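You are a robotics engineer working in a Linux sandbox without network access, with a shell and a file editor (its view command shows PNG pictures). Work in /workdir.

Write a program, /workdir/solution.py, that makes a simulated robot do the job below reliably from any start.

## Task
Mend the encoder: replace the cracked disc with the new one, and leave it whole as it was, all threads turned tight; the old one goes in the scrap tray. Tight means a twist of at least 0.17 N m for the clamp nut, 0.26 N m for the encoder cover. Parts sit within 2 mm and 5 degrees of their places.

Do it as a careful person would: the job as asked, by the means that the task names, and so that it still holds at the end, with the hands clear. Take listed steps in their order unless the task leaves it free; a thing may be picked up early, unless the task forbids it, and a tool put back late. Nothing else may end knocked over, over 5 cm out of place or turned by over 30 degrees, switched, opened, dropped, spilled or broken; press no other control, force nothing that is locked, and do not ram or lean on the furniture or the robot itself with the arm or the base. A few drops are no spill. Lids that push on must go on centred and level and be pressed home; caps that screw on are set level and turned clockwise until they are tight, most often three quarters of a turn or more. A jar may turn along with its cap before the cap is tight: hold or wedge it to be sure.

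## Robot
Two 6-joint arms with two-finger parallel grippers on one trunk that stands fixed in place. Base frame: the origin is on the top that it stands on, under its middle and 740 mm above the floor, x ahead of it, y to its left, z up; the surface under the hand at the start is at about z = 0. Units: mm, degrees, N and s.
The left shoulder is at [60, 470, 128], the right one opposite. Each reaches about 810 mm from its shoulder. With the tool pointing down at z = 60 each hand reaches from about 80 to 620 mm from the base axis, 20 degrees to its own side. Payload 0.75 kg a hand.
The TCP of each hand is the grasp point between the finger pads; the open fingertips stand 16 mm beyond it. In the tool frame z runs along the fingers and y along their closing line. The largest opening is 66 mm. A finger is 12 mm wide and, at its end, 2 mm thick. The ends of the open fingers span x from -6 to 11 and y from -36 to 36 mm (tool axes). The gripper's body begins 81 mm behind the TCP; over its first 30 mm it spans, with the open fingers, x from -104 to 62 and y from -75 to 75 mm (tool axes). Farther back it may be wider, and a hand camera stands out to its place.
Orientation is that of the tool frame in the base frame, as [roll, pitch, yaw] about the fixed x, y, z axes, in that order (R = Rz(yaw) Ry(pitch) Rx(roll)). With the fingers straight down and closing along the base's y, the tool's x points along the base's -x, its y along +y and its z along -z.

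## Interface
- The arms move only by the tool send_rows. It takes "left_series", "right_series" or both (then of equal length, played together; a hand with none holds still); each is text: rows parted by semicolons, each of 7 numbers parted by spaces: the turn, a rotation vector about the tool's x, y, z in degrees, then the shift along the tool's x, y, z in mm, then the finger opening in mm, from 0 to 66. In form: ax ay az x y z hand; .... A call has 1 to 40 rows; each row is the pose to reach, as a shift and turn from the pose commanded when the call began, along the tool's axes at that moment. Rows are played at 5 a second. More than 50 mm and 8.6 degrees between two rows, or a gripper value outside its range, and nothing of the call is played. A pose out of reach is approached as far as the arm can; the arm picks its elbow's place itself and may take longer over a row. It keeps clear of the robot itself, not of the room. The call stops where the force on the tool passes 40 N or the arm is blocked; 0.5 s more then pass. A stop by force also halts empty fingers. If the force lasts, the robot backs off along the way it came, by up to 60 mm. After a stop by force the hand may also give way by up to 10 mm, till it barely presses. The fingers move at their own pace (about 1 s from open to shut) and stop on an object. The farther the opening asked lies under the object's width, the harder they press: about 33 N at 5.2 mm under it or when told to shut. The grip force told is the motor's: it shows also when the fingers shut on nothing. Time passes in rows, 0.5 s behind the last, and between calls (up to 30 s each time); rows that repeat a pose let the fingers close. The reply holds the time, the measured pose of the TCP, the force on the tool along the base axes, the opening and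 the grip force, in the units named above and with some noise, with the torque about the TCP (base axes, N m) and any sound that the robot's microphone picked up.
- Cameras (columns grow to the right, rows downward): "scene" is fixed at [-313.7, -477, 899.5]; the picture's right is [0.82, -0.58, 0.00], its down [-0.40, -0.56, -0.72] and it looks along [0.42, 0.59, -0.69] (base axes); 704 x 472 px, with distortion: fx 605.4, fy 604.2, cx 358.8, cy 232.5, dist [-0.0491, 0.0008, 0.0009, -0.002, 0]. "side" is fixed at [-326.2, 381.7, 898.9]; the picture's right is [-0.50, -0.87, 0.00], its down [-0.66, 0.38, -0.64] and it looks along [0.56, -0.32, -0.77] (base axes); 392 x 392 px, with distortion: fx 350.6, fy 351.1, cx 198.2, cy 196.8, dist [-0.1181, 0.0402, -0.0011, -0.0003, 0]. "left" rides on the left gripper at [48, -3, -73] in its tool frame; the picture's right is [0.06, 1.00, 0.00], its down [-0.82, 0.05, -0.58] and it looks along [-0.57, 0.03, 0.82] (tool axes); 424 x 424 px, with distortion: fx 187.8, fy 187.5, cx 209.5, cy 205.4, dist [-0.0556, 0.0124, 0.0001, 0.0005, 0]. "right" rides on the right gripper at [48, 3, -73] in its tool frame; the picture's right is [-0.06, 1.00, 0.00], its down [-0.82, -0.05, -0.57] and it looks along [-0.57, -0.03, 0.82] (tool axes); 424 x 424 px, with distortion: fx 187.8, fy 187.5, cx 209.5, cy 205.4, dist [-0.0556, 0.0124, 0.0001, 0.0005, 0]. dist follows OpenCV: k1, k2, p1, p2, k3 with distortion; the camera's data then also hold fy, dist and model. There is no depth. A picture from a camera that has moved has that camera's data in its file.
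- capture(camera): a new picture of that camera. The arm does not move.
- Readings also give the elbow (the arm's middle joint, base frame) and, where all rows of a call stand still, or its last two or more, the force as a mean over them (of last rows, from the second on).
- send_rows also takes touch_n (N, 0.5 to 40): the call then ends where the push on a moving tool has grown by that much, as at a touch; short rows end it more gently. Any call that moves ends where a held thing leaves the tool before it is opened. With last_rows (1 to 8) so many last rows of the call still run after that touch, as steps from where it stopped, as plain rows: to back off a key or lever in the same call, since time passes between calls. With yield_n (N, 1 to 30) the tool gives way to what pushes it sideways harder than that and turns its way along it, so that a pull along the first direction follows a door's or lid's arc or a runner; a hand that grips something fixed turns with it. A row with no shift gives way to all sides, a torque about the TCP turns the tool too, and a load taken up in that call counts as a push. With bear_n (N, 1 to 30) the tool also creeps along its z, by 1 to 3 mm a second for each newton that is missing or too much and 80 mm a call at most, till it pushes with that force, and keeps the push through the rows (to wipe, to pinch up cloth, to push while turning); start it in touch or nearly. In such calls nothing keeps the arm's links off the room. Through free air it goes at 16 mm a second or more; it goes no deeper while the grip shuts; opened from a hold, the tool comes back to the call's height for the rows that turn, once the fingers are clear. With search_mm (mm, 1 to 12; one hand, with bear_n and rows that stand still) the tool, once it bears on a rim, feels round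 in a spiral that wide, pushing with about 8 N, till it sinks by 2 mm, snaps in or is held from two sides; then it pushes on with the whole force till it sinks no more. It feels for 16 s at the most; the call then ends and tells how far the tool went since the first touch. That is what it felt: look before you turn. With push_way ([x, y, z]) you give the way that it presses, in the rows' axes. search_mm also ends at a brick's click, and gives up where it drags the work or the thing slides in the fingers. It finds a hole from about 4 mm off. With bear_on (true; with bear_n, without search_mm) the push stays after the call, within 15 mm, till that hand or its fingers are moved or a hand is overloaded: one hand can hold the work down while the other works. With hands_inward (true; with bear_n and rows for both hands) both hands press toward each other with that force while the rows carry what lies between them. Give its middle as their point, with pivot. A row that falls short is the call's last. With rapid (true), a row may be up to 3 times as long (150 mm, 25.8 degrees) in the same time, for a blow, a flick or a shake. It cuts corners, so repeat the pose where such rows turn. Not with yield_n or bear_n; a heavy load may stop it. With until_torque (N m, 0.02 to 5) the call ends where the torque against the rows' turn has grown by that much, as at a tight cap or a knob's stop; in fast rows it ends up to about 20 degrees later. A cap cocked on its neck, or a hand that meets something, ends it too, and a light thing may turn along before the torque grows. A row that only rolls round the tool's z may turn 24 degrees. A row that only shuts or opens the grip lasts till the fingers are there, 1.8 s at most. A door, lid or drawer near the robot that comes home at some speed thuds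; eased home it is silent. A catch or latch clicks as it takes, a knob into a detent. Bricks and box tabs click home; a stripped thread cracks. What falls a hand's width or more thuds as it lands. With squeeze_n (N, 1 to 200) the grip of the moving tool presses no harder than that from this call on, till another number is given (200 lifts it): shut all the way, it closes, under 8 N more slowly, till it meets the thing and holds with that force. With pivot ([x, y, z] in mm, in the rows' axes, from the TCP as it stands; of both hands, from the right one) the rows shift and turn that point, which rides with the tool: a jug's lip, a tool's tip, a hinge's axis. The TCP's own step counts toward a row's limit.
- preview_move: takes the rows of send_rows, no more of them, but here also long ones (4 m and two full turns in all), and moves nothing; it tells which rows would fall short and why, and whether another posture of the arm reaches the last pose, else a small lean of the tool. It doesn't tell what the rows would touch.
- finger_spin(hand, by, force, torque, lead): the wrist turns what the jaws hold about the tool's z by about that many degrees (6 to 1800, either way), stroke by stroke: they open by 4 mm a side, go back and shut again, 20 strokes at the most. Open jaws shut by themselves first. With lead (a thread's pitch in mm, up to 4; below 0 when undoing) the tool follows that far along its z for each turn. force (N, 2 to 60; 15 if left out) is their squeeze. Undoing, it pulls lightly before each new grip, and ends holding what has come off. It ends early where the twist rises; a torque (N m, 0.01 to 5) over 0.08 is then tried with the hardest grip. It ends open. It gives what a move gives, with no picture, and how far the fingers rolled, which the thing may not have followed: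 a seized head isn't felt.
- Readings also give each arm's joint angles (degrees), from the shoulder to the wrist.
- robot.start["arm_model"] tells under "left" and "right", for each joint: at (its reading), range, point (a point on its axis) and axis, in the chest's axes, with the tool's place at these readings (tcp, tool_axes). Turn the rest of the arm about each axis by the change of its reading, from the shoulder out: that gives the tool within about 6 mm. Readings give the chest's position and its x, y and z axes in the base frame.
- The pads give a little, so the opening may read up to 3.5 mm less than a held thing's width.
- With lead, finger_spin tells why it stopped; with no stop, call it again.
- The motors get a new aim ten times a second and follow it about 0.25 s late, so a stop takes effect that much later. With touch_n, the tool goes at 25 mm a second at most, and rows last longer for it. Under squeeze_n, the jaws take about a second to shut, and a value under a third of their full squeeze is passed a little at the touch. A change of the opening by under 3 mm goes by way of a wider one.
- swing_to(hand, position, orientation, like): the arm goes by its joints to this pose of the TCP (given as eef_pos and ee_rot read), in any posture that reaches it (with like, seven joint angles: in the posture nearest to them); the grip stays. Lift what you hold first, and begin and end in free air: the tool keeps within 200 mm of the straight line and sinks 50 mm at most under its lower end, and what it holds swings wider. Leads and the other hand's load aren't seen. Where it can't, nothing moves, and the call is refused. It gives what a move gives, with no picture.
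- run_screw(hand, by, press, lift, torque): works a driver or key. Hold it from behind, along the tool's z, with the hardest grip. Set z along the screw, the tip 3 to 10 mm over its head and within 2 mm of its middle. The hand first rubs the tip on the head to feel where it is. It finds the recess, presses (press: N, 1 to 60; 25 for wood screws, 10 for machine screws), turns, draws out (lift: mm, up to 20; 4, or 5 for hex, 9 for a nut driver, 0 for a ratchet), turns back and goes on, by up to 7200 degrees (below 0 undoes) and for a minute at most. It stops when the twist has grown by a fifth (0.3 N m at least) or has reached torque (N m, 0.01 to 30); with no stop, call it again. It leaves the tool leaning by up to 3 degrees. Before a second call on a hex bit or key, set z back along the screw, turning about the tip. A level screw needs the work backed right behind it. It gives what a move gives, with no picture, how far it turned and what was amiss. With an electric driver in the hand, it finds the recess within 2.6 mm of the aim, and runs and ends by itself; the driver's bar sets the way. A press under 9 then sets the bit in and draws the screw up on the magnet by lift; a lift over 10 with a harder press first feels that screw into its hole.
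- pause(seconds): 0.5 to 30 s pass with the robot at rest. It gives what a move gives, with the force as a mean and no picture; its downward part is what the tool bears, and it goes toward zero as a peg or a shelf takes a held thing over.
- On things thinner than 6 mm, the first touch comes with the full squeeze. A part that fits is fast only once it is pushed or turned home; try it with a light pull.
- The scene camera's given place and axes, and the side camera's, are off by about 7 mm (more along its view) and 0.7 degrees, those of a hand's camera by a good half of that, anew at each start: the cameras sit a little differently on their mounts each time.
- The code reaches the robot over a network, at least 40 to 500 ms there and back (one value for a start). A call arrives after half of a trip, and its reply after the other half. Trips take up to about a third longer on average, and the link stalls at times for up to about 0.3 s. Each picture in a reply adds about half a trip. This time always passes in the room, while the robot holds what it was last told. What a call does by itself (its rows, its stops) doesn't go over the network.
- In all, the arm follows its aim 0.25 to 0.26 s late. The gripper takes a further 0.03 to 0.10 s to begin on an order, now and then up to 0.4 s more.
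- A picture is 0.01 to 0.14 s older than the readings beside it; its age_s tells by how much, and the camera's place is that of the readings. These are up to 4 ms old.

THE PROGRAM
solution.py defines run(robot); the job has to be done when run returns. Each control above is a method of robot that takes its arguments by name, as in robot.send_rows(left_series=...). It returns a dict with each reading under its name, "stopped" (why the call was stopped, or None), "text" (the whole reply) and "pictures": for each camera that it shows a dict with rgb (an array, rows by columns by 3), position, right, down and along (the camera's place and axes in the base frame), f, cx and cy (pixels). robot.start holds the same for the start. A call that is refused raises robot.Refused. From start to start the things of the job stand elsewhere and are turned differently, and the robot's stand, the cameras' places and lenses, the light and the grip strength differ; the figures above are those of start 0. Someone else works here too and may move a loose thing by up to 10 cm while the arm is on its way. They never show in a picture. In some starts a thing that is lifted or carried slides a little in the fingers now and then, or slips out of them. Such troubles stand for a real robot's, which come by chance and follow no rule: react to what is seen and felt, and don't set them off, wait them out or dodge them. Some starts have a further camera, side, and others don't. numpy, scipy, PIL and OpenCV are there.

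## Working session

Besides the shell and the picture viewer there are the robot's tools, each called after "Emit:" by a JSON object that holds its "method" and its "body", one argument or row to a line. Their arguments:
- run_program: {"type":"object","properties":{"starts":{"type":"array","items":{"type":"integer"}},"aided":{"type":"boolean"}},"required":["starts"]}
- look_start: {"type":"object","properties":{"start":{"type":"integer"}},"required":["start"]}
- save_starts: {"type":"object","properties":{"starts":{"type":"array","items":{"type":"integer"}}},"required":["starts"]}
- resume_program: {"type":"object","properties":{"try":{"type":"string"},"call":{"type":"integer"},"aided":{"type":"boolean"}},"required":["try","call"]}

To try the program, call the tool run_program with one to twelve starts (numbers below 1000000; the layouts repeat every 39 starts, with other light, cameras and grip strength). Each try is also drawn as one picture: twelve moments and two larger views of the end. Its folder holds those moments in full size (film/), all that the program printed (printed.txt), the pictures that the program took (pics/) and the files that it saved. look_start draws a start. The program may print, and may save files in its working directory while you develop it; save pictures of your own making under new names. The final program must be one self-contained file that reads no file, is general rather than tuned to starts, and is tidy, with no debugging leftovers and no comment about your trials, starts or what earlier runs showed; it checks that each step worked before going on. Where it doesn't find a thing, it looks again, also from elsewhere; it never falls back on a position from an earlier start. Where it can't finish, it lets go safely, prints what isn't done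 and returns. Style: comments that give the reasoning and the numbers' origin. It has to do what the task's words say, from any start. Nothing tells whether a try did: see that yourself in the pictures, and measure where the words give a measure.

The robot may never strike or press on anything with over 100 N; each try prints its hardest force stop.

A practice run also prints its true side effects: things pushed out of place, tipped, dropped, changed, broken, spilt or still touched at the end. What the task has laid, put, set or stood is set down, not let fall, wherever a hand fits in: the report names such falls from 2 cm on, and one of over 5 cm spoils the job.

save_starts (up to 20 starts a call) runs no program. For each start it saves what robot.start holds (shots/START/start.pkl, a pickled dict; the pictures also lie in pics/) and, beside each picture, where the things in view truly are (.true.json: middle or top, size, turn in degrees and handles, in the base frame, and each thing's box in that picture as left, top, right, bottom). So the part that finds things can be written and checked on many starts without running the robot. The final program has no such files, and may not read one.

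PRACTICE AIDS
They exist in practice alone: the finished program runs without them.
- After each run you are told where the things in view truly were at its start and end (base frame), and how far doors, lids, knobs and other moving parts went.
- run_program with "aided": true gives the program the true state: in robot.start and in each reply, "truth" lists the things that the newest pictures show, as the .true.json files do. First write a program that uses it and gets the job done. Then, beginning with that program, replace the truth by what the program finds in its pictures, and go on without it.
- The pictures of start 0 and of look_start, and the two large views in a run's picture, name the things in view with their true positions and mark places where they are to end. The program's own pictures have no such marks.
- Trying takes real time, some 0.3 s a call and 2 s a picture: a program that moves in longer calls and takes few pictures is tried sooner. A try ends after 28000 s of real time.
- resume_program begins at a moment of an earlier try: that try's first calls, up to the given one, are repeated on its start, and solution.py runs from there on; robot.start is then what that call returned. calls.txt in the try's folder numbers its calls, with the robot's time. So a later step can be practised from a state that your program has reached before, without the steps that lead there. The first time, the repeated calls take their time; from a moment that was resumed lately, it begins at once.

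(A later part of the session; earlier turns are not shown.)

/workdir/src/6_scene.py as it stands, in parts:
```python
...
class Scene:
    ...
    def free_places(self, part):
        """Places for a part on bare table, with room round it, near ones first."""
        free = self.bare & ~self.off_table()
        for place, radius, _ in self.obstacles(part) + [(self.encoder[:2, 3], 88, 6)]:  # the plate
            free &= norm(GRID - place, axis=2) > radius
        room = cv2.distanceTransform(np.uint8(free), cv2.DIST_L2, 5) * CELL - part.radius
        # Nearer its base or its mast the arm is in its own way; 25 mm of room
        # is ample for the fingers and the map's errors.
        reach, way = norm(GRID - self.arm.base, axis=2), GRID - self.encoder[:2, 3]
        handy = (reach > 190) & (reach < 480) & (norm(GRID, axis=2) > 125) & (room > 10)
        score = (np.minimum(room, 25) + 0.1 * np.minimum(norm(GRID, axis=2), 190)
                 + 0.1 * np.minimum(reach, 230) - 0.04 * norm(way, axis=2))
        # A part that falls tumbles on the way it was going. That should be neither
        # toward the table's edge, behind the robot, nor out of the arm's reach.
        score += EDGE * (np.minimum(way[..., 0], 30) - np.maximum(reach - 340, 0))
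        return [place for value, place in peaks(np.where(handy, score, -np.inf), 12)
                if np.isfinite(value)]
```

```bash
cd /workdir; cat src/3_vision.py src/4_table.py
```

```text
# ------------------------------------------------------ poses from pictures

class View:
    """A picture with its camera. `pose` is the camera's, and may be bettered."""

    def __init__(self, picture):
        rgb = np.asarray(picture["rgb"], np.float32)
        # The exposure differs, so the bulk of the picture is brought to one level.
        self.rgb = rgb * (150 / max(float(np.percentile(rgb.mean(2), 65)), 30))
        self.layers = [cv2.GaussianBlur(layer, (0, 0), 0.6) for layer in
                       (self.rgb.mean(2), self.rgb[..., 0] - self.rgb[..., 2])]
        self.focal = np.array([picture["f"], picture.get("fy", picture["f"])])
        self.centre = np.array([picture["cx"], picture["cy"]])
        self.dist = picture.get("dist", (0, 0, 0, 0, 0))
        axes = np.array([picture["right"], picture["down"], picture["along"]]).T
        self.pose = pose(picture["position"], Rotation.from_matrix(axes).as_matrix())
        self.open = np.zeros(rgb.shape[:2], np.float32)  # 1 where the room shows
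        self.open[3:-3, 3:-3] = 1

    def project(self, points):
        local = (points - self.pose[:3, 3]) @ self.pose[:3, :3]
        # Far outside the picture the lens formula folds back, hence the clip.
        x, y = (np.clip(local[..., k] / np.maximum(local[..., 2], 1e-3), -2, 2) for k in (0, 1))
        k1, k2, p1, p2, k3 = self.dist
        r2 = x * x + y * y
        scale = 1 + r2 * (k1 + r2 * (k2 + r2 * k3))
        return np.stack([x * scale + 2 * p1 * x * y + p2 * (r2 + 2 * x * x),
                         y * scale + p1 * (r2 + 2 * y * y) + 2 * p2 * x * y],
                        -1) * self.focal + self.centre

    def pixel_size(self, frame):
        return norm(frame[:3, 3] - self.pose[:3, 3]) / self.focal[0]

    def mask(self, shape, frame):
        """Blank out what a round thing hides."""
        circle = rotation(np.outer(np.arange(0, 360, 15), (0, 0, 1)))[:, :, 0]
        for radius, foot, top in shape.solids:
            ends = np.vstack([(radius + 2) * circle + (0, 0, z) for z in (foot, top)])
            pixels = np.int32(self.project(apply(frame, ends)))
            cv2.fillConvexPoly(self.open, cv2.convexHull(pixels), 0)

    def mask_fingers(self, tool, opening):
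        """Blank out a wedge from each fingertip to the picture's border."""
        for corners in finger_corners(opening):
            wedge = self.project(apply(tool, corners))
            wedge[0] += 20 * (wedge[0] - wedge[1])
            wedge[4] += 20 * (wedge[4] - wedge[3])
            wedge = [np.round(wedge).astype(np.int32)]
            cv2.fillPoly(self.open, wedge, 0)
            cv2.polylines(self.open, wedge, True, 0, 6)


def sample(image, pixels):
    """The image at an array of pixels, which OpenCV takes in rows of limited length."""
    count = pixels.size // 2
    rows = np.resize(np.float32(pixels), (count // 256 + 1, 256, 2))
    values = cv2.remap(image, rows, None, cv2.INTER_LINEAR, borderMode=cv2.BORDER_REPLICATE)
    return values.reshape(-1, *image.shape[2:])[:count].reshape(pixels.shape[:-1] + image.shape[2:])


def sample_layers(view, edges, pixels):
    """Each edge point's own layer at its pixels (points x ... x 2)."""
    values = np.zeros(pixels.shape[:-1])
    for number, layer in enumerate(view.layers):
        own = edges[:, 9] == number
        if own.any():
            values[own] = sample(layer, pixels[own])
    return values


def signed(fall, edges):
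    return np.where(edges[:, 10:] == 0, abs(fall), fall * edges[:, 10:])


def seen_edges(view, shape, frame, covered_by, gap):
    """The outline in sight, `gap` pixels apart, with its pixels and normals."""
    eye = view.pose[:3, 3]
    edges = shape.outline(apply(inv(frame), eye), gap * view.pixel_size(frame))
    for other, at in covered_by:
        edges = edges[~other.hides(apply(inv(at) @ frame, edges[:, :3]), apply(inv(at), eye), 1.5)]
    pixels, along, outward = (view.project(apply(frame, edges[:, :3] + nudge))
                              for nudge in (0, 0.1 * edges[:, 3:6], 0.1 * edges[:, 6:9]))
    normals = unit(along - pixels)[:, ::-1] * (1, -1)
    normals[((outward - pixels) * normals).sum(1) < 0] *= -1
    return edges, pixels, normals


def scan(view, shape, frame, span, axes, covered_by):
    """Shift the shape over a grid of +-span along axes, to where most edges show."""
    edges, _, normals = seen_edges(view, shape, frame, covered_by, 5)
    if len(edges) < 8:
        return frame
    # Steps of 1.3 pixels cannot jump an edge; a shift along z shows less.
    steps = 1.3 * view.pixel_size(frame) * np.array([1, 1, 2.5])
    lines = [step * np.arange(-(far // step), far // step + 1) for far, step in zip(span, steps)]
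    shifts = np.stack(np.meshgrid(*lines), -1).reshape(-1, 3) @ axes.T
    pixels = view.project(apply(frame, edges[:, :3])[:, None] + shifts)
    across = 1.5 * normals[:, None]
    fall = np.maximum(signed(sample_layers(view, edges, pixels - across)
                             - sample_layers(view, edges, pixels + across), edges), 0)
    # Each point's say levels off, so a few hard edges don't outvote the rest.
    score = (fall / (fall + 25) * sample(view.open, pixels)).sum(0)
    return shift(*shifts[score.argmax()]) @ frame


def nearest_edges(view, edges, pixels, normals, reach):
    """How far along its normal each point finds an edge, and how strong a one."""
    offsets = np.arange(-reach - 1.5, reach + 1.6, 0.5)
    # Averaging along the edge blurs the disc's slits into one dark band.
    beside = np.array([-1.5, -0.5, 0.5, 1.5])[:, None] * (normals[:, ::-1] * (1, -1))[:, None]
    lines = pixels[:, None] + offsets[:, None] * normals[:, None]
    profile = sample_layers(view, edges, lines[:, :, None] + beside[:, None]).mean(2)
    fall = signed(profile[:, :-4] - profile[:, 4:], edges)
    before, here, after, offsets = fall[:, :-2], fall[:, 1:-1], fall[:, 2:], offsets[3:-3]
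    strength = np.where((here >= before) & (here > after), np.maximum(here, 0), 0)
    best = np.arange(len(edges)), (strength ** 0.5 * (1 - 0.4 * (offsets / reach) ** 2)).argmax(1)
    # The top of the parabola through three samples gives fractions of a pixel.
    fine = 0.25 * (before - after) / np.minimum(before - 2 * here + after, -1e-6)
    return offsets[best[1]] + np.clip(fine[best], -0.25, 0.25), strength[best]


def refine(view, shape, frame, expected, doubt, axes, covered_by):
    """Pull the outline onto the picture's edges, held to the expected pose.

    Returns the pose, and the share of the outline that then lies on an edge.
    """
    hold = np.array(doubt, float) ** -2
    for reach in 4, 3, 2, 2, 1.5:
        edges, pixels, normals = seen_edges(view, shape, frame, covered_by, 2.4)
        shown = sample(view.open, pixels) > 0.5 if len(edges) else np.zeros(0, bool)
        if shown.sum() < 20:
            return frame, 0.0
        edges, pixels, normals = edges[shown], pixels[shown], normals[shown]
        offsets, strength = nearest_edges(view, edges, pixels, normals, reach)
        found = pixels + offsets[:, None] * normals
        for step in range(4):
            points = apply(frame, edges[:, :3])
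            pixels = view.project(points)
            miss = ((found - pixels) * normals).sum(1)
            by_shift = np.stack([((view.project(points + 0.1 * axis) - pixels) * normals).sum(1)
                                 for axis in axes.T], 1) / 0.1
            by_turn = np.radians(np.cross((points - frame[:3, 3]) @ axes, by_shift))
            slope = np.c_[by_shift, by_turn]
            # Faint edges may be grain, and far ones some other thing's.
            tolerance = max(0.4, 0.3 * reach * 0.8 ** step)
            weight = 2 * np.clip((strength - 5) / 25, 0, 1) / (1 + (miss / tolerance) ** 2) ** 2
            astray = np.r_[(expected[:3, 3] - frame[:3, 3]) @ axes,
                           rotvec(expected[:3, :3] @ frame[:3, :3].T) @ axes]
            change = np.linalg.solve(slope.T @ (slope * weight[:, None]) + np.diag(hold),
                                     slope.T @ (weight * miss) + hold * astray)
            frame = pose(frame[:3, 3] + axes @ change[:3],
                         rotation(axes @ change[3:]) @ frame[:3, :3])
    return frame, float(np.mean((abs(miss) < 0.8) & (strength > 8)))


def locate(view, shape, guesses, span, doubt, axes=np.eye(3), covered_by=()):
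    """The best fit from any of the guesses, the first being the expected pose.

    `span` is how far to search and `doubt` how unsure that pose is (three
    shifts, three turns), both along `axes`. Returns the pose and its match.
    """
    return max((refine(view, shape, scan(view, shape, guess, span, axes, covered_by),
                       guesses[0], doubt, axes, covered_by) for guess in guesses),
               key=lambda fit: fit[1])


def is_red(r, g, b):
    """The tray. Orange, brass and brown have more green than blue."""
    return (r > 1.7 * g + 10) & (g - b < 0.15 * (r - b))


def is_blue(r, g, b):
    return b > 1.35 * r + 15


def looks_warm(view, part, frame):
    """Whether rings on the part are coloured. Glare may bleach the nut's face, but not its bore."""
    radii, z = (part.width * np.array([0.1, 0.35]), part.waist) if part.threaded else ([17], 3)
    pixels = view.project(np.array([apply(frame @ turn(z=angle), (radius, 0, z))
                                    for radius in radii for angle in range(0, 360, 10)]))
    light, warm = (sample(layer, pixels) for layer in view.layers)
    warm[is_red(*sample(view.rgb, pixels).T)] = 0
    return np.percentile(warm / (light + 10), 85) > 0.42


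# ----------------------------------------------------- the table from above

CELL = 2.0  # of a map that covers the left arm's reach
GRID = np.stack(np.meshgrid(np.arange(-120, 500, CELL), np.arange(-260, 540, CELL)), -1)
LEAFLET_WIDTH = 420  # an A3 sheet, which leans back by half its height


def from_above(view, image, height):
    """The image laid onto the map at this height, and where that is seen."""
    pixels = view.project(np.dstack([GRID, np.full(GRID.shape[:2], height)]))
    return sample(image, pixels), sample(view.open, pixels) > 0.99


def edge_field(view, layer, height):
    """On the map, the way in which a layer rises; about 1 long at any edge."""
    flat, seen = from_above(view, view.layers[layer], height)
    slope = np.dstack([cv2.Sobel(flat, -1, 1, 0), cv2.Sobel(flat, -1, 0, 1)]) / 8
    return slope * seen[..., None] / (norm(slope, axis=2, keepdims=True) + 6), seen


def offsets_within(radius):
    """The offsets (mm) of the cells of a filter that reaches this far."""
    line = CELL * np.arange(-(radius // CELL), radius // CELL + 1)
    return np.stack(np.meshgrid(line, line), -1)


def correlate(image, kernel):
    return cv2.filter2D(np.float32(image), -1, np.float32(kernel), borderType=cv2.BORDER_CONSTANT)


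def peaks(score, count):
    """The best places on a map, 30 mm or more apart, as (score, place)."""
    score, found = score.copy(), []
    for _ in range(count):
        best = np.unravel_index(score.argmax(), score.shape)
        found.append((score[best], GRID[best]))
        score[norm(GRID - GRID[best], axis=2) < 30] = -np.inf
    return found


def ring_votes(view, shape, table):
    """For each cell, how well the shape's rings show if it stands there."""
    votes = 0
    for radius, z, layer, sign in shape.rings:
        if sign and z > 0:  # a ring on its very foot is hidden from above
            field, _ = edge_field(view, layer, table + z)
            offsets = offsets_within(radius + 4)
            ring = np.exp(-((norm(offsets, axis=2) - radius) / CELL) ** 2)
            kernel = -sign * unit(offsets) * (ring / ring.sum())[..., None]
            votes += sum(correlate(field[..., k], kernel[..., k]) for k in (0, 1))
    return votes / sum(z > 0 for _, z, *_ in shape.rings)


def find_leaflet(views, table):
    """The middle of the leaflet's foot, x away from the robot; None if unseen.

    Its foot is the one long edge on the table with white on the far side.
    """
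    fields, seen = zip(*(edge_field(view, LIGHT, table) for view in views))
    field = sum(fields) / np.maximum(sum(seen), 1)[..., None]
    offsets, lines = offsets_within(LEAFLET_WIDTH / 2), []
    for angle in np.arange(-40, 41, 1.5):
        axes = rotation((0, 0, angle))[:2, :2]
        line = np.exp(-(offsets @ axes[:, 0] / 4) ** 2)
        score, place = peaks(correlate(field @ axes[:, 0], line / line.sum())
                             * (GRID[..., 0] > 100), 1)[0]
        lines.append((score, shift(*place, table) @ turn(z=angle)))
    score, foot = max(lines, key=lambda line: line[0])
    return foot if score > 0.12 else None


def find_colour(views, test, height, radius):
    """The middle of the round patch that passes a colour test, or None."""
    total = count = 0
    for view in views:
        rgb, seen = from_above(view, view.rgb, height)
        total, count = total + seen * np.where(test(*rgb.transpose(2, 0, 1)), 1, -1), count + seen
    # The colour counts for within the radius and against around it, so that the
    # rim decides when the middle is hidden. Hidden cells have no say.
    distance = norm(offsets_within(1.6 * radius), axis=2) / radius
    inner = np.clip(4 * (1 - distance), 0, 1)
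    outer = np.clip(4 * (distance - 1), 0, 1) * (distance < 1.6)
    vote = total / np.maximum(count, 1)
    filled = correlate(np.maximum(vote, 0), inner / inner.sum())
    scores = np.where(filled > 0.15, correlate(vote, inner - 0.5 * outer), -np.inf)
    score, place = peaks(scores, 1)[0]
    return place if np.isfinite(score) else None


def bare_table(views, table):
    """The cells that some view shows as plain grey, with no edge on them."""
    bare = np.zeros(GRID.shape[:2], bool)
    for view in views:
        rgb, seen = from_above(view, cv2.GaussianBlur(view.rgb, (0, 0), 1), table)
        light = rgb.mean(2) + 1
        slope = np.hypot(cv2.Sobel(light, -1, 1, 0), cv2.Sobel(light, -1, 0, 1)) / 8
        plain = seen & (slope < 0.025 * light)
        tint = rgb / light[..., None]
        # The light colours the grey: take it from the palest plain cells.
        paleness = norm(tint - 1, axis=2)
        grey = plain & (paleness <= np.percentile(paleness[plain], 30))
        bare |= (plain & (norm(tint - np.median(tint[grey], 0), axis=2) < 0.1)
                 & (light > 0.55 * np.median(light[grey])))
    return bare
```

```bash
cd /workdir; cat src/5_arm.py; cat dev/x_drop.py; cat dev/tail.py; cat dev/res.py
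```

```text
# --------------------------------------------------------------------- arm

JOINTS = [0, 1, 3, 4, 5, 6]  # the third of the seven readings is no joint
# Friction lets each joint rest this far behind its command, as measured with
# small moves to and fro: up to 4 mm at the tool, each way.
PLAY = np.array([0.3, 0.52, 0.48, 0.12, 0.17, 0.3])
TRAVEL_HEIGHT = 170  # the open hand and the smaller parts pass 35 mm over the closed encoder
TRAVEL_REACH = 500   # farther out, the tool can't point down at that height
MAST_ROOM = 155      # the hand swings 110 mm wide; the mast, at the origin, takes 28
FLIP = turn(x=180)   # from a part's axes to those of a tool that points down on it


def off_mast(place, room=MAST_ROOM):
    """A place on the table's plane, pushed out from the mast if it lies too near."""
    return place * max(1, room / norm(place))


class Arm:
    """The left arm, moved to true poses in spite of friction and wrong readings."""

    def __init__(self, robot):
        self.robot = robot
        start, model = robot.start, robot.start["arm_model"]["left"]
        chest = pose(start["chest position"], np.array(start["chest axes"]).T)
        self.pivots = apply(chest, model["point"])[JOINTS]
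        self.axes = unit(np.array(model["axis"])[JOINTS] @ chest[:3, :3].T)
        self.limits = np.array(model["range"])[JOINTS]
        self.base = self.pivots[0, :2]
        self.first_joints = np.array(model["at"])[JOINTS]
        self.first_pose = read_pose(start, "left")
        self.joints = self.first_joints.copy()  # as read
        self.offsets = np.zeros(6)              # true less read
        self.slack = np.zeros(6)                # commanded less read
        self.told_mount = inv(self.first_pose) @ View(start["pictures"]["left"]).pose
        self.mount = self.told_mount            # the camera in tool axes
        self.opening = 66.0                     # as commanded
        self.width = start["left_gripper_width"]
        self.push = 0.0                         # N, upward on the tool
        self.holding = None

    def forward(self, joints):
        """The tool's pose, and its change (mm, degrees) per degree of each joint."""
        chain, axes, pivots = np.eye(4), [], []
        for axis, pivot, turned in zip(self.axes, self.pivots,
                                       rotation(self.axes * (joints - self.first_joints)[:, None])):
            axes.append(chain[:3, :3] @ axis)
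            pivots.append(apply(chain, pivot))
            chain = chain @ pose(pivot - turned @ pivot, turned)
        tool = chain @ self.first_pose
        return tool, np.c_[np.radians(np.cross(axes, tool[:3, 3] - pivots)), axes].T

    def inverse(self, goal, joints):
        """Newton's steps from these joints to the goal; None if it isn't reached."""
        for _ in range(40):
            tool, slope = self.forward(joints)
            miss = np.r_[goal[:3, 3] - tool[:3, 3], rotvec(goal[:3, :3] @ tool[:3, :3].T)]
            if abs(miss).max() < 0.01:
                return joints
            step = np.linalg.lstsq(slope, miss, rcond=1e-4)[0]
            joints = joints + step / max(1, abs(step).max() / 20)
        return None

    def solve(self, goal):
        """The readings at which the tool truly is at the goal, or None."""
        bearing = heading(goal[:2, 3] - self.base)
        roll = (heading(goal[:2, 0]) - bearing) % 360 - 180
        # Start from the usual posture: elbow up, tool down.
        joints = self.inverse(goal, np.array([-bearing, 0, 100, 0, 80, roll]))
        if joints is None:
            return None
        joints = joints - self.offsets
        inside = (joints > self.limits[:, 0] + 2) & (joints < self.limits[:, 1] - 2)
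        return joints if inside.all() else None

    @property
    def tool(self):
        return self.forward(self.joints + self.offsets)[0]

    @property
    def roll_now(self):
        return self.joints[5] + self.offsets[5]

    def facing(self, frame, roll):
        """The upright frame, spun so that a tool over it has its wrist at `roll`."""
        return untwisted(frame, turn(z=heading(frame[:2, 3] - self.base) + 180 + roll))

    def note(self, reading, near, asked=0.0):
        """Take in a pose reading; what was asked for and not done is slack.

        The pose is read more finely than the joints, which only tell the posture.
        """
        joints = self.inverse(reading, near)
        if joints is None:
            raise Trouble("the arm's reading fits no posture")
        self.slack = np.clip(self.slack + asked - (joints - self.joints), -PLAY, PLAY)
        self.joints = joints

    def send(self, series, asked=0.0, **stops):
        reply = self.robot.send_rows(left_series=series, **stops)
        self.note(read_pose(reply, "left"), np.array(reply["left_joint angles"])[JOINTS], asked)
        self.width, self.push = reply["left_gripper_width"], reply["left_contact_force"][2]
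        # The pads give by up to 3.5 mm; anything less is no longer the part.
        if self.holding and self.width < self.holding.width - 5:
            part, self.holding = self.holding, None
            raise Trouble(f"the {part.name} slipped out of the fingers")
        return reply

    def path(self, start, end, shares):
        """Joints at these shares of a way that arcs round the arm's base, clear of the mast."""
        ends = [self.forward(joints + self.offsets)[0][:3, 3] for joints in (start, end)]
        polar = np.array([(norm(p[:2] - self.base), heading(p[:2] - self.base), p[2],
                           min(norm(p[:2]), MAST_ROOM)) for p in ends])
        path = []
        for share in shares:
            rough = start + share * (end - start) + self.offsets
            radius, bearing, z, room = polar[0] + share * (polar[1] - polar[0])
            place = off_mast(self.base + radius * rotation((0, 0, bearing))[:2, 0], room)
            exact = self.inverse(pose((*place, z), self.forward(rough)[0][:3, :3]), rough)
            path.append((rough if exact is None else exact) - self.offsets)
        return path

    def go(self, goal, pace=30, **stops):
        """One move, of up to `pace` mm a row. Returns why it stopped, if it did."""
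        end = self.solve(goal)
        if end is None:
            raise Trouble("the arm can't reach there")
        between = inv(self.tool) @ goal
        # Easing in and out makes the fastest row 1.5 times the mean one.
        count = min(38, 1 + int(1.5 * max(norm(between[:3, 3]) / pace,
                                          abs(end - self.joints)[[0, 3, 4, 5]].sum() / 7)))
        shares = np.arange(1, count + 1) / count
        if not stops:
            shares = shares ** 2 * (3 - 2 * shares)
        # Each joint's command leads by its play, on the side it moves to. The
        # lead builds up over the first tenth of a degree, so noise doesn't flip it.
        start = self.joints + self.slack
        last, slack, commands = self.joints, self.slack, []
        for joints in self.path(self.joints, end, shares):
            last, slack = joints, np.clip(slack + 8 * (joints - last), -PLAY, PLAY)
            commands.append(joints + slack)
        back = inv(self.forward(start)[0])
        steps = [back @ self.forward(command)[0] for command in commands]
        # Two rows of rest let the arm catch up before the reading.
        return self.send(as_series(steps + 2 * steps[-1:], self.opening),
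                         commands[-1] - start, **stops)["stopped"]

    def move(self, goal, within=6.0):
        """Move through free air, and again until the tool is within so many mm.

        The joints stick and slip, so each try ends about 1 mm off, at random.
        """
        for _ in range(10):
            miss = inv(goal) @ self.tool
            if (norm(miss[:2, 3]) < within and abs(miss[2, 3]) < within + 0.7
                    and tilt(miss) < 1.2 and abs(heading(miss[:, 0])) < 5):
                break
            stopped = self.go(goal)
            # In free air, friction shows as an upward push of 5 N at most.
            if stopped or self.push > 15 or norm(goal[:3, 3] - self.tool[:3, 3]) > 25:
                raise Trouble(f"the arm was held up: {stopped or 'something is in its way'}")

    def lower(self, goal, beyond=0.0):
        """Creep to the goal and so far below it, or to a touch on the way there."""
        touch = 8
        for _ in range(8):
            before = self.tool[2, 3]
            if not self.go(shift(z=-beyond) @ goal, pace=4, touch_n=touch):
                return
            # Friction alone can pass for a touch. Then the next try gets on; far out,
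            # where friction shows as up to 10 N, it may need a higher mark for that.
            stalled = before - self.tool[2, 3] < 1
            if stalled and (touch > 8 or self.tool[2, 3] - goal[2, 3] < 5):
                return
            touch = 14 if stalled else 8

    def feel_down(self):
        """Bear on with 8 N, circling by up to 3 mm, till the held part sinks no more."""
        self.send(as_series(2 * [np.eye(4)], self.opening), bear_n=8, search_mm=3)
        self.slack = np.zeros(6)

    def overhead(self, tool):
        """The nearest pose at the height for travel where the wrist can roll freely."""
        place = tool[:2, 3]
        for _ in range(3):
            out = off_mast(place) - self.base
            place = self.base + out * min(1, TRAVEL_REACH / norm(out))
        # The cover hangs lowest, and may slide by 20 mm more before it is lost.
        height = TRAVEL_HEIGHT + 20 * (self.holding is COVER)
        return pose((*place, max(tool[2, 3], height)), tool[:3, :3])

    def travel(self, goal):
        """Go up, across and down; a short way needs no detour."""
        end = self.solve(goal)
        if end is None:
            raise Trouble("the arm can't reach there")
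        if norm(goal[:2, 3] - self.tool[:2, 3]) > 25 or abs(end[5] - self.joints[5]) > 25:
            self.move(self.overhead(self.tool))
            if abs(end[5] - self.joints[5]) > 60:
                self.roll(end[5] - self.joints[5])
            self.move(self.overhead(goal))
        self.move(goal)

    def reaches(self, above, goal):
        """Whether the arm gets from overhead to both poses, clear of the robot itself."""
        # The goal may yet turn out to lie some mm lower, or nearer to the arm's foot.
        nearer = shift(*8 * unit(self.base - goal[:2, 3]), -4) @ goal
        stations = [self.solve(tool) for tool in
                    (self.overhead(self.tool), self.overhead(above), above, goal, nearer)]
        if any(joints is None for joints in stations):
            return False
        path = stations[:1] + self.path(*stations[:2], (0.25, 0.5, 0.75, 1)) + stations[2:]
        back = inv(self.forward(self.joints + self.slack)[0])
        series = as_series([back @ self.forward(joints)[0] for joints in path], self.opening)
        try:
            return "fall short" not in self.robot.preview_move(left_series=series)["text"]
        except self.robot.Refused:
            return False

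    def roll(self, angle, rise=0.0, rest=0, **stops):
        """Turn the wrist alone; above 0 is anticlockwise as seen from above.

        Rows of rest at the end make the reading of the torque a mean.
        """
        count = int(np.ceil(abs(angle) / 20))
        shares = np.minimum(np.arange(1, count + rest + 1) / count, 1)
        series = ";".join(f"0 0 {-angle * share:.3f} 0 0 {-rise * share:.3f} {self.opening}"
                          for share in shares)
        asked = np.linalg.lstsq(self.forward(self.joints)[1], [0, 0, rise, 0, 0, 0], rcond=1e-4)[0]
        return self.send(series, asked + (0, 0, 0, 0, 0, angle), **stops)

    def open(self, opening):
        self.holding, self.opening = None, opening
        self.send(as_series(2 * [np.eye(4)], opening))

    def close_on(self, part):
        """Shut with the full grip, and check that what is held is as wide as the part."""
        self.opening = 0.0
        for _ in range(2):  # the gripper now and then starts late
            self.send(as_series(3 * [np.eye(4)], 0))
            if self.width < part.width + 1.5:
                break
        if not -4 < self.width - part.width < 2.5:
            raise Trouble(f"the fingers missed the {part.name}")
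        self.holding = part

    def look(self):
        """A picture of the hand camera, with the joints at which it was taken."""
        view = View(self.robot.capture(camera="left")["pictures"]["left"])
        self.note(view.pose @ inv(self.told_mount), self.joints)
        view.joints = self.joints
        view.pose = self.tool @ self.mount
        view.mask_fingers(self.tool, self.width)
        return view

    def find_mount(self):
        """Find how the camera sits on the hand, from the fingers in its pictures.

        It is told to about 4 mm and 0.4 degrees, and far worse along its view. With
        wide and with narrow jaws, the fingers stand against different backgrounds.
        """
        fits, axes = [], self.told_mount[:3, :3]
        guesses = [shift(*far * axes[:, 2]) for far in (0, -20, 20)]
        for opening in 40, 66:
            self.open(opening)
            view = View(self.robot.capture(camera="left")["pictures"]["left"])
            view.pose = self.told_mount
            fits.append(locate(view, finger_shape(self.width), guesses, (11, 11, 10),
                               (4, 4, 9, 0.4, 0.4, 0.4), axes))
        good = [tool for tool, match in fits if match > 0.75]
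        if good:
            mean = pose(np.mean([tool[:3, 3] for tool in good], 0),
                        rotation(np.mean([rotvec(tool[:3, :3]) for tool in good], 0)))
            self.mount = inv(mean) @ self.told_mount
        return bool(good)

    def calibrate(self, sightings):
        """Fit the joints' offsets to views of the encoder; returns its pose.

        A sighting is the joints as read and the encoder's pose in the camera.
        The encoder stands level, on the table, and the same for every view.
        """
        def stand(values):
            return shift(*values[6:9]) @ turn(z=values[9])

        def misses(values):
            result = []
            for joints, seen in sightings:
                camera = self.forward(joints + values[:6])[0] @ self.mount
                miss = inv(stand(values)) @ camera @ seen
                # A fit is good to about 1/300 of its distance and 0.3 degrees.
                result += [apply(miss, (0, 0, 60)) - (0, 0, 60), rotvec(miss[:3, :3])]
                result[-2:] = result[-2] * 300 / norm(seen[:3, 3]), result[-1] / 0.3
            # The tool is read 2 to 6 degrees wrong, mostly at the light wrist joints.
            return np.concatenate(result + [values[:6] / (1, 1, 1, 2, 2, 4), values[8:9] / 3])

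        joints, seen = sightings[-1]
        first = self.forward(joints + self.offsets)[0] @ self.mount @ seen
        values = least_squares(misses, np.r_[self.offsets, first[:3, 3], heading(first[:, 0])],
                               loss="soft_l1").x
        self.offsets = values[:6]
        return stand(values)


def park_right_arm(robot):
    """Move the right hand to its own side, if it hangs over the left one's work."""
    for _ in range(3):
        reply = robot.pause(seconds=0.5)
        tool = read_pose(reply, "right")
        if tool[1, 3] < -250:
            return
        # Stretched across, it can only rise as it draws in toward its shoulder.
        places = np.linspace(tool[:3, 3], (230, -380, 300), 25)[1:]
        steps = [inv(tool) @ pose(place, tool[:3, :3]) for place in places]
        robot.send_rows(right_series=as_series(steps, np.clip(reply["right_gripper_width"], 0, 66)))
    raise Trouble("the right arm doesn't get out of the way")



EDGE = 0.07
def _run(robot):
    global EDGE
    job = Job(robot); arm, scene = job.arm, job.scene; _JOB.append(job)
    job.attempt(job.get_ready)
    seed = int(abs(robot.start['left_eef_pos'][0]) * 10)
    rng = np.random.default_rng(seed)
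    ks = rng.permutation([2, 3, 4, 5])
    for n in range(4):
        if not job.attempt(job.fetch, COVER):
            print('FAILED fetch'); break
        arm.travel(scene.over(scene.encoder[:2, 3], 190, 0))
        EDGE = 0.07 if n < 3 else -0.02
        place = scene.free_places(COVER)[0]; EDGE = 0.07
        way = unit(place - scene.encoder[:2, 3]); k = ks[n]
        w = arm.tool[:3, :3].T @ (*way, 0)
        rows = ";".join(f"0 0 0 {20*i*w[0]:.2f} {20*i*w[1]:.2f} {20*i*w[2]:.2f} {66 if i >= k else 0}" for i in range(1, k + 3))
        scene.lying[COVER] = scene.encoder @ shift(z=70)
        arm.holding = None; arm.opening = 66
        arm.send(rows); robot.pause(seconds=4)
        _TRUTH.pop('encoder cover', None); robot.capture(camera='scene')
        t = _TRUTH.get('encoder cover')
        print(f'DROP {n} k={k} dir {heading(way):.0f} ->', t and (t['centre'], t.get('tilt')), t and f"dist {norm(np.array(t['centre'][:2]) - scene.encoder[:2,3]):.0f}")
        if n == 3: break
        ok = job.attempt(job.take_off, COVER)
        print('recovered' if ok else 'NOT RECOVERED')
        if not ok: break
def print(*a):
    log('>>>', *a)
    if not str(a[0]).startswith('Mishap'): _print(*a)


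# ======================= development tail =======================
import os, pickle, sys, time, traceback
np.set_printoptions(precision=2, suppress=True, linewidth=220)
_LOG = []
_N = dict(call=0, pic=0, t=0.0)
_TRUTH = {}
_JOB = []
def log(*a):
    _LOG.append(' '.join(str(x) for x in a))
_names = {id(HOUSING): 'HOUS', id(COVER_SHAPE): 'COVER', id(NUT_SHAPE): 'NUT', id(NEW_DISC_SHAPE): 'DISC', id(OLD_DISC_SHAPE): 'OLD', id(CLOSED_ENCODER): 'CLOSED'}
_locate = locate
_FITS = []
def locate(view, shape, guesses, span, doubt, axes=np.eye(3), covered_by=()):
    frame, match = _locate(view, shape, guesses, span, doubt, axes, covered_by)
    name = _names.get(id(shape)) or {NUT_SHAPE.rings: 'NUT', COVER_SHAPE.rings: 'COVER', NEW_DISC_SHAPE.rings: 'DISC', OLD_DISC_SHAPE.rings: 'OLD'}.get(shape.rings, 'FING')
    log(f"   fit p{_N['pic']} {sys._getframe(1).f_code.co_name} {name} m={match:.2f} at", frame[:3, 3], 'd', (frame[:3, 3] - guesses[0][:3, 3]) @ axes, 'rot', rotvec(frame[:3, :3] @ guesses[0][:3, :3].T) @ axes, f'tilt {tilt(frame):.1f}')
    try:
        e, px, _ = seen_edges(view, shape, frame, covered_by, 4)
        px = px[sample(view.open, px) > .5]
        _FITS.append(dict(pic=view.number if hasattr(view, 'number') else _N['pic'], name=name, match=match, px=px, frame=frame, cam=view.pose.copy(), who=sys._getframe(1).f_code.co_name, guess=guesses[0]))
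    except Exception as ex:
        pass
    return frame, match
_look = Arm.look
def look(self):
    v = _look(self); v.number = _N['pic']
    _VIEWS[_N['pic']] = dict(pose=v.pose.copy(), tool=self.tool, width=self.width, joints=self.joints)
    return v
_VIEWS = {}
_PICS = {}
Arm.look = look
class Spy:
    def __init__(s, robot):
        s._r = robot; s.start = robot.start; s.Refused = robot.Refused
    def __getattr__(s, name):
        f = getattr(s._r, name)
        def g(**kw):
            _N['call'] += 1
            r = f(**kw)
            who = '/'.join(sys._getframe(k).f_code.co_name for k in (4, 3, 2) if k < len(traceback.extract_stack()))
            t = r.get('truth')
            if t:
                for x in (t['things'] if isinstance(t, dict) else t):
                    if any(k in x['name'] for k in ('disc', 'clamp nut', 'encoder cover', 'scrap tray')) and 'centre' in x and (x['name'] not in _TRUTH or norm(np.subtract(x['centre'], _TRUTH[x['name']]['centre'])) > .9 or x['yaw'] != _TRUTH[x['name']]['yaw']):
                        log('   truth', x['name'], x.get('centre'), 'tilt', x.get('tilt'), 'yaw', x.get('yaw'))
                    _TRUTH[x['name']] = x
            if name == 'capture':
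                _N['pic'] += 1
                _PICS[_N['pic']] = r['pictures'][kw['camera']]
            elif name == 'preview_move':
                if 'fall short' in r['text']: log(f"c{_N['call']} preview", r['text'][:160].replace('\n', ' '))
            else:
                _N['t'] = r.get('time')
                extra = [l for l in r['text'].split('\n') if not l.startswith(('left_', 'right_', 'chest', 'time', 'left joints allow', 'truth'))]
                ser = kw.get('left_series', '')
                log(f"c{_N['call']} t{r.get('time')} {who} n{ser.count(';') + 1} [{ser.split(';')[-1]}]", {k: v for k, v in kw.items() if 'series' not in k} or '', r.get('left_eef_pos'), 'q6', r['left_joint angles'][6], 'F', r.get('left_contact_force'), 'Mz', r['left_moment'][2], 'w', r.get('left_gripper_width'), r.get('left_gripper_force'), r.get('stopped') or '', [x[:150] for x in extra] or '')
            return r
        return g
_move = Arm.move
def move(self, goal, within=6.0):
    n = _N['call']; _move(self, goal, within)
    m = inv(goal) @ self.tool
    if _N['call'] > n: log('      move miss', m[:3, 3], f'tilt {tilt(m):.2f} within', within)
Arm.move = move
_PARTS = {p.name: p for p in (COVER, NUT, OLD_DISC, NEW_DISC)}
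_SNAP = {}
def _snap(job):
    import copy
    a = {k: v for k, v in job.arm.__dict__.items() if k != 'robot'}; a['holding'] = a['holding'] and a['holding'].name
    s = {k: v for k, v in job.scene.__dict__.items() if k != 'arm'}
    for k in 'fitted', 'lying': s[k] = {p.name: v for p, v in s[k].items()}
    s['bare'] = None if s['bare'] is None else np.packbits(s['bare'])
    _SNAP[_N['call']] = copy.deepcopy((a, s))
def _restore(robot, state):
    a, s = state; job = Job.__new__(Job); job.robot = robot; job.failed_rolls = []; job.last_roll = 0
    job.arm = Arm.__new__(Arm); job.arm.__dict__.update(a); job.arm.robot = robot; job.arm.push = 0; job.arm.holding = _PARTS.get(a['holding'])
    job.scene = Scene(job.arm); job.scene.__dict__.update(s)
    for k in 'fitted', 'lying': setattr(job.scene, k, {_PARTS[p]: v for p, v in s[k].items()})
    job.scene.bare = np.unpackbits(s['bare'])[:GRID[..., 0].size].reshape(GRID.shape[:2]).astype(bool)
    return job
for _k in ('drag', 'pick_up', 'turn_up', 'set_aside', 'fetch', 'set_down', 'put_on', 'screw_home', 'tighten', 'unscrew', 'lift', 'get_ready', 'scrap', 'back_off'):
    def _wrap(k, f):
        def g(self, *a):
            log(f'=== {k}', *[x.name if isinstance(x, Part) else (x[:3, 3] if isinstance(x, np.ndarray) else '' if isinstance(x, list) else x) for x in a], f"(call {_N['call']})")
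            if not _JOB: _JOB.append(self)
            _snap(self)
            return f(self, *a)
        return g
    if hasattr(Job, _k): setattr(Job, _k, _wrap(_k, getattr(Job, _k)))
_sf = Scene.measure_height
def measure_height(self, view, part, *a):
    r = _sf(self, view, part, *a); log(f'      height {part.name} {self.fitted[part]:.2f}', r); return r
Scene.measure_height = measure_height
_sh = Scene.see_held
def see_held(self, view, *a):
    n, k = len(_LOG), len(_FITS); r = _sh(self, view, *a)
    fs = _FITS[k:]; ms = ' '.join(f"{f['match']:.2f}" for f in fs); del _LOG[n:]
    if fs: _FITS[k:] = [min(fs, key=lambda f: norm(f['frame'] - self.arm.tool @ self.in_hand))]
    log(f"      in hand p{_N['pic']} {self.arm.holding.name}", r, self.in_hand[:3, 3], rotvec(untwisted(self.in_hand @ FLIP, np.eye(4))[:3, :3]), ms); return r
Scene.see_held = see_held
_sp = Scene.spot
def spot(self, view, part, *a):
    n, k = len(_LOG), len(_FITS); r = _sp(self, view, part, *a)
    fs = sorted(_FITS[k:], key=lambda f: -f['match']); del _LOG[n:]; _FITS[k:] = fs[:2]
    log(f"   spot p{getattr(view, 'number', '?')} {part.name}", r[0] is not None and (f'{r[1]:.2f}', r[0][:3, 3], r[0][:3, 2]), [(round(f['match'], 2), int(tilt(f['frame'])), f['frame'][:2, 3].round()) for f in fs[:4]]); return r
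Scene.spot = spot
_sl = Scene.see_lying
def see_lying(self, view, part):
    n, k = len(_LOG), len(_FITS)
    try:
        return _sl(self, view, part)
    finally:
        fs = sorted(_FITS[k + 1:], key=lambda f: -f['match']); del _LOG[n + 1:]; _FITS[k + 1:] = fs[:1]
        if fs: log('      others', [(round(f['match'], 2), int(tilt(f['frame'])), f['frame'][:2, 3].round()) for f in fs[:3]])
Scene.see_lying = see_lying
_sv = Scene.survey
def survey(self):
    _sv(self); log('   offsets', self.arm.offsets, 'stand', self.stand[:3, 3], 'leaflet', None if self.leaflet is None else (self.leaflet[:3, 3], heading(self.leaflet[:, 0])), 'tray', self.tray, 'carrier', self.carrier, 'lying', {p.name: f[:3, 3] for p, f in self.lying.items()})
Scene.survey = survey
_ft = Scene.find_tray
def find_tray(self):
    _ft(self); log('   tray', self.tray)
Scene.find_tray = find_tray
_print = print
def print(*a):
    log('>>>', *a); _print(*a)
_run = run
def run(robot):
    t = time.process_time()
    try:
        _run(Spy(robot))
    except Exception:
        print(traceback.format_exc()[-900:])
    finally:
        _print('calls', _N['call'], 'pics', _N['pic'], 'time', _N['t'], 'cpu', round(time.process_time() - t))
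        open('log.txt', 'w').write('\n'.join(_LOG) + '\n')
        j = _JOB[0] if _JOB else None
        pickle.dump(dict(snap=_SNAP, fits=_FITS, views=_VIEWS, pics=_PICS, start=robot.start, bare=j and j.scene.bare, mount=j and j.arm.mount, offsets=j and j.arm.offsets), open('dbg.pkl', 'wb'))
"""res.py 'RUN:CALL:python statements using job' ... : build a solution that goes on from whichever snapshot fits"""
import sys,pickle,base64,zlib,subprocess
S=[]
for arg in sys.argv[1:]:
    run,call,body=arg.split(':',2)
    D=pickle.load(open(f'/workdir/runs/{run}/dbg.pkl','rb'))
    if int(call) not in D['snap']: sys.exit(run+str(sorted(D['snap'])))
    S.append((D['snap'][int(call)],body))
b=base64.b64encode(zlib.compress(pickle.dumps(S))).decode()
open('/workdir/dev/x_res.py','w').write(f'''
import base64, zlib
def _run(robot):
    q = np.array(robot._r.pause(seconds=0.5)["left_joint angles"])[JOINTS]
    state, body = min(pickle.loads(zlib.decompress(base64.b64decode("{b}"))), key=lambda s: norm(s[0][0]['joints'] - q))
    job = _restore(robot, state); arm, scene = job.arm, job.scene
    _JOB.append(job)
    exec(body, globals(), locals())
''')
subprocess.run(['/workdir/dev/mk.sh','dev/x_res.py'])
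```

```bash
cd /workdir; sed -i 's/score += EDGE \* (/score += 0.07 * (/' src/6_scene.py; dev/mk.sh final; grep -n EDGE solution.py; cp solution.py dev/solution_058.py; rm -rf dev/src_058; cp -r src dev/src_058; md5sum solution.py
```

```text
1676 solution.py
f59d1805753312bfeccb59a73ceac1c4  solution.py
```

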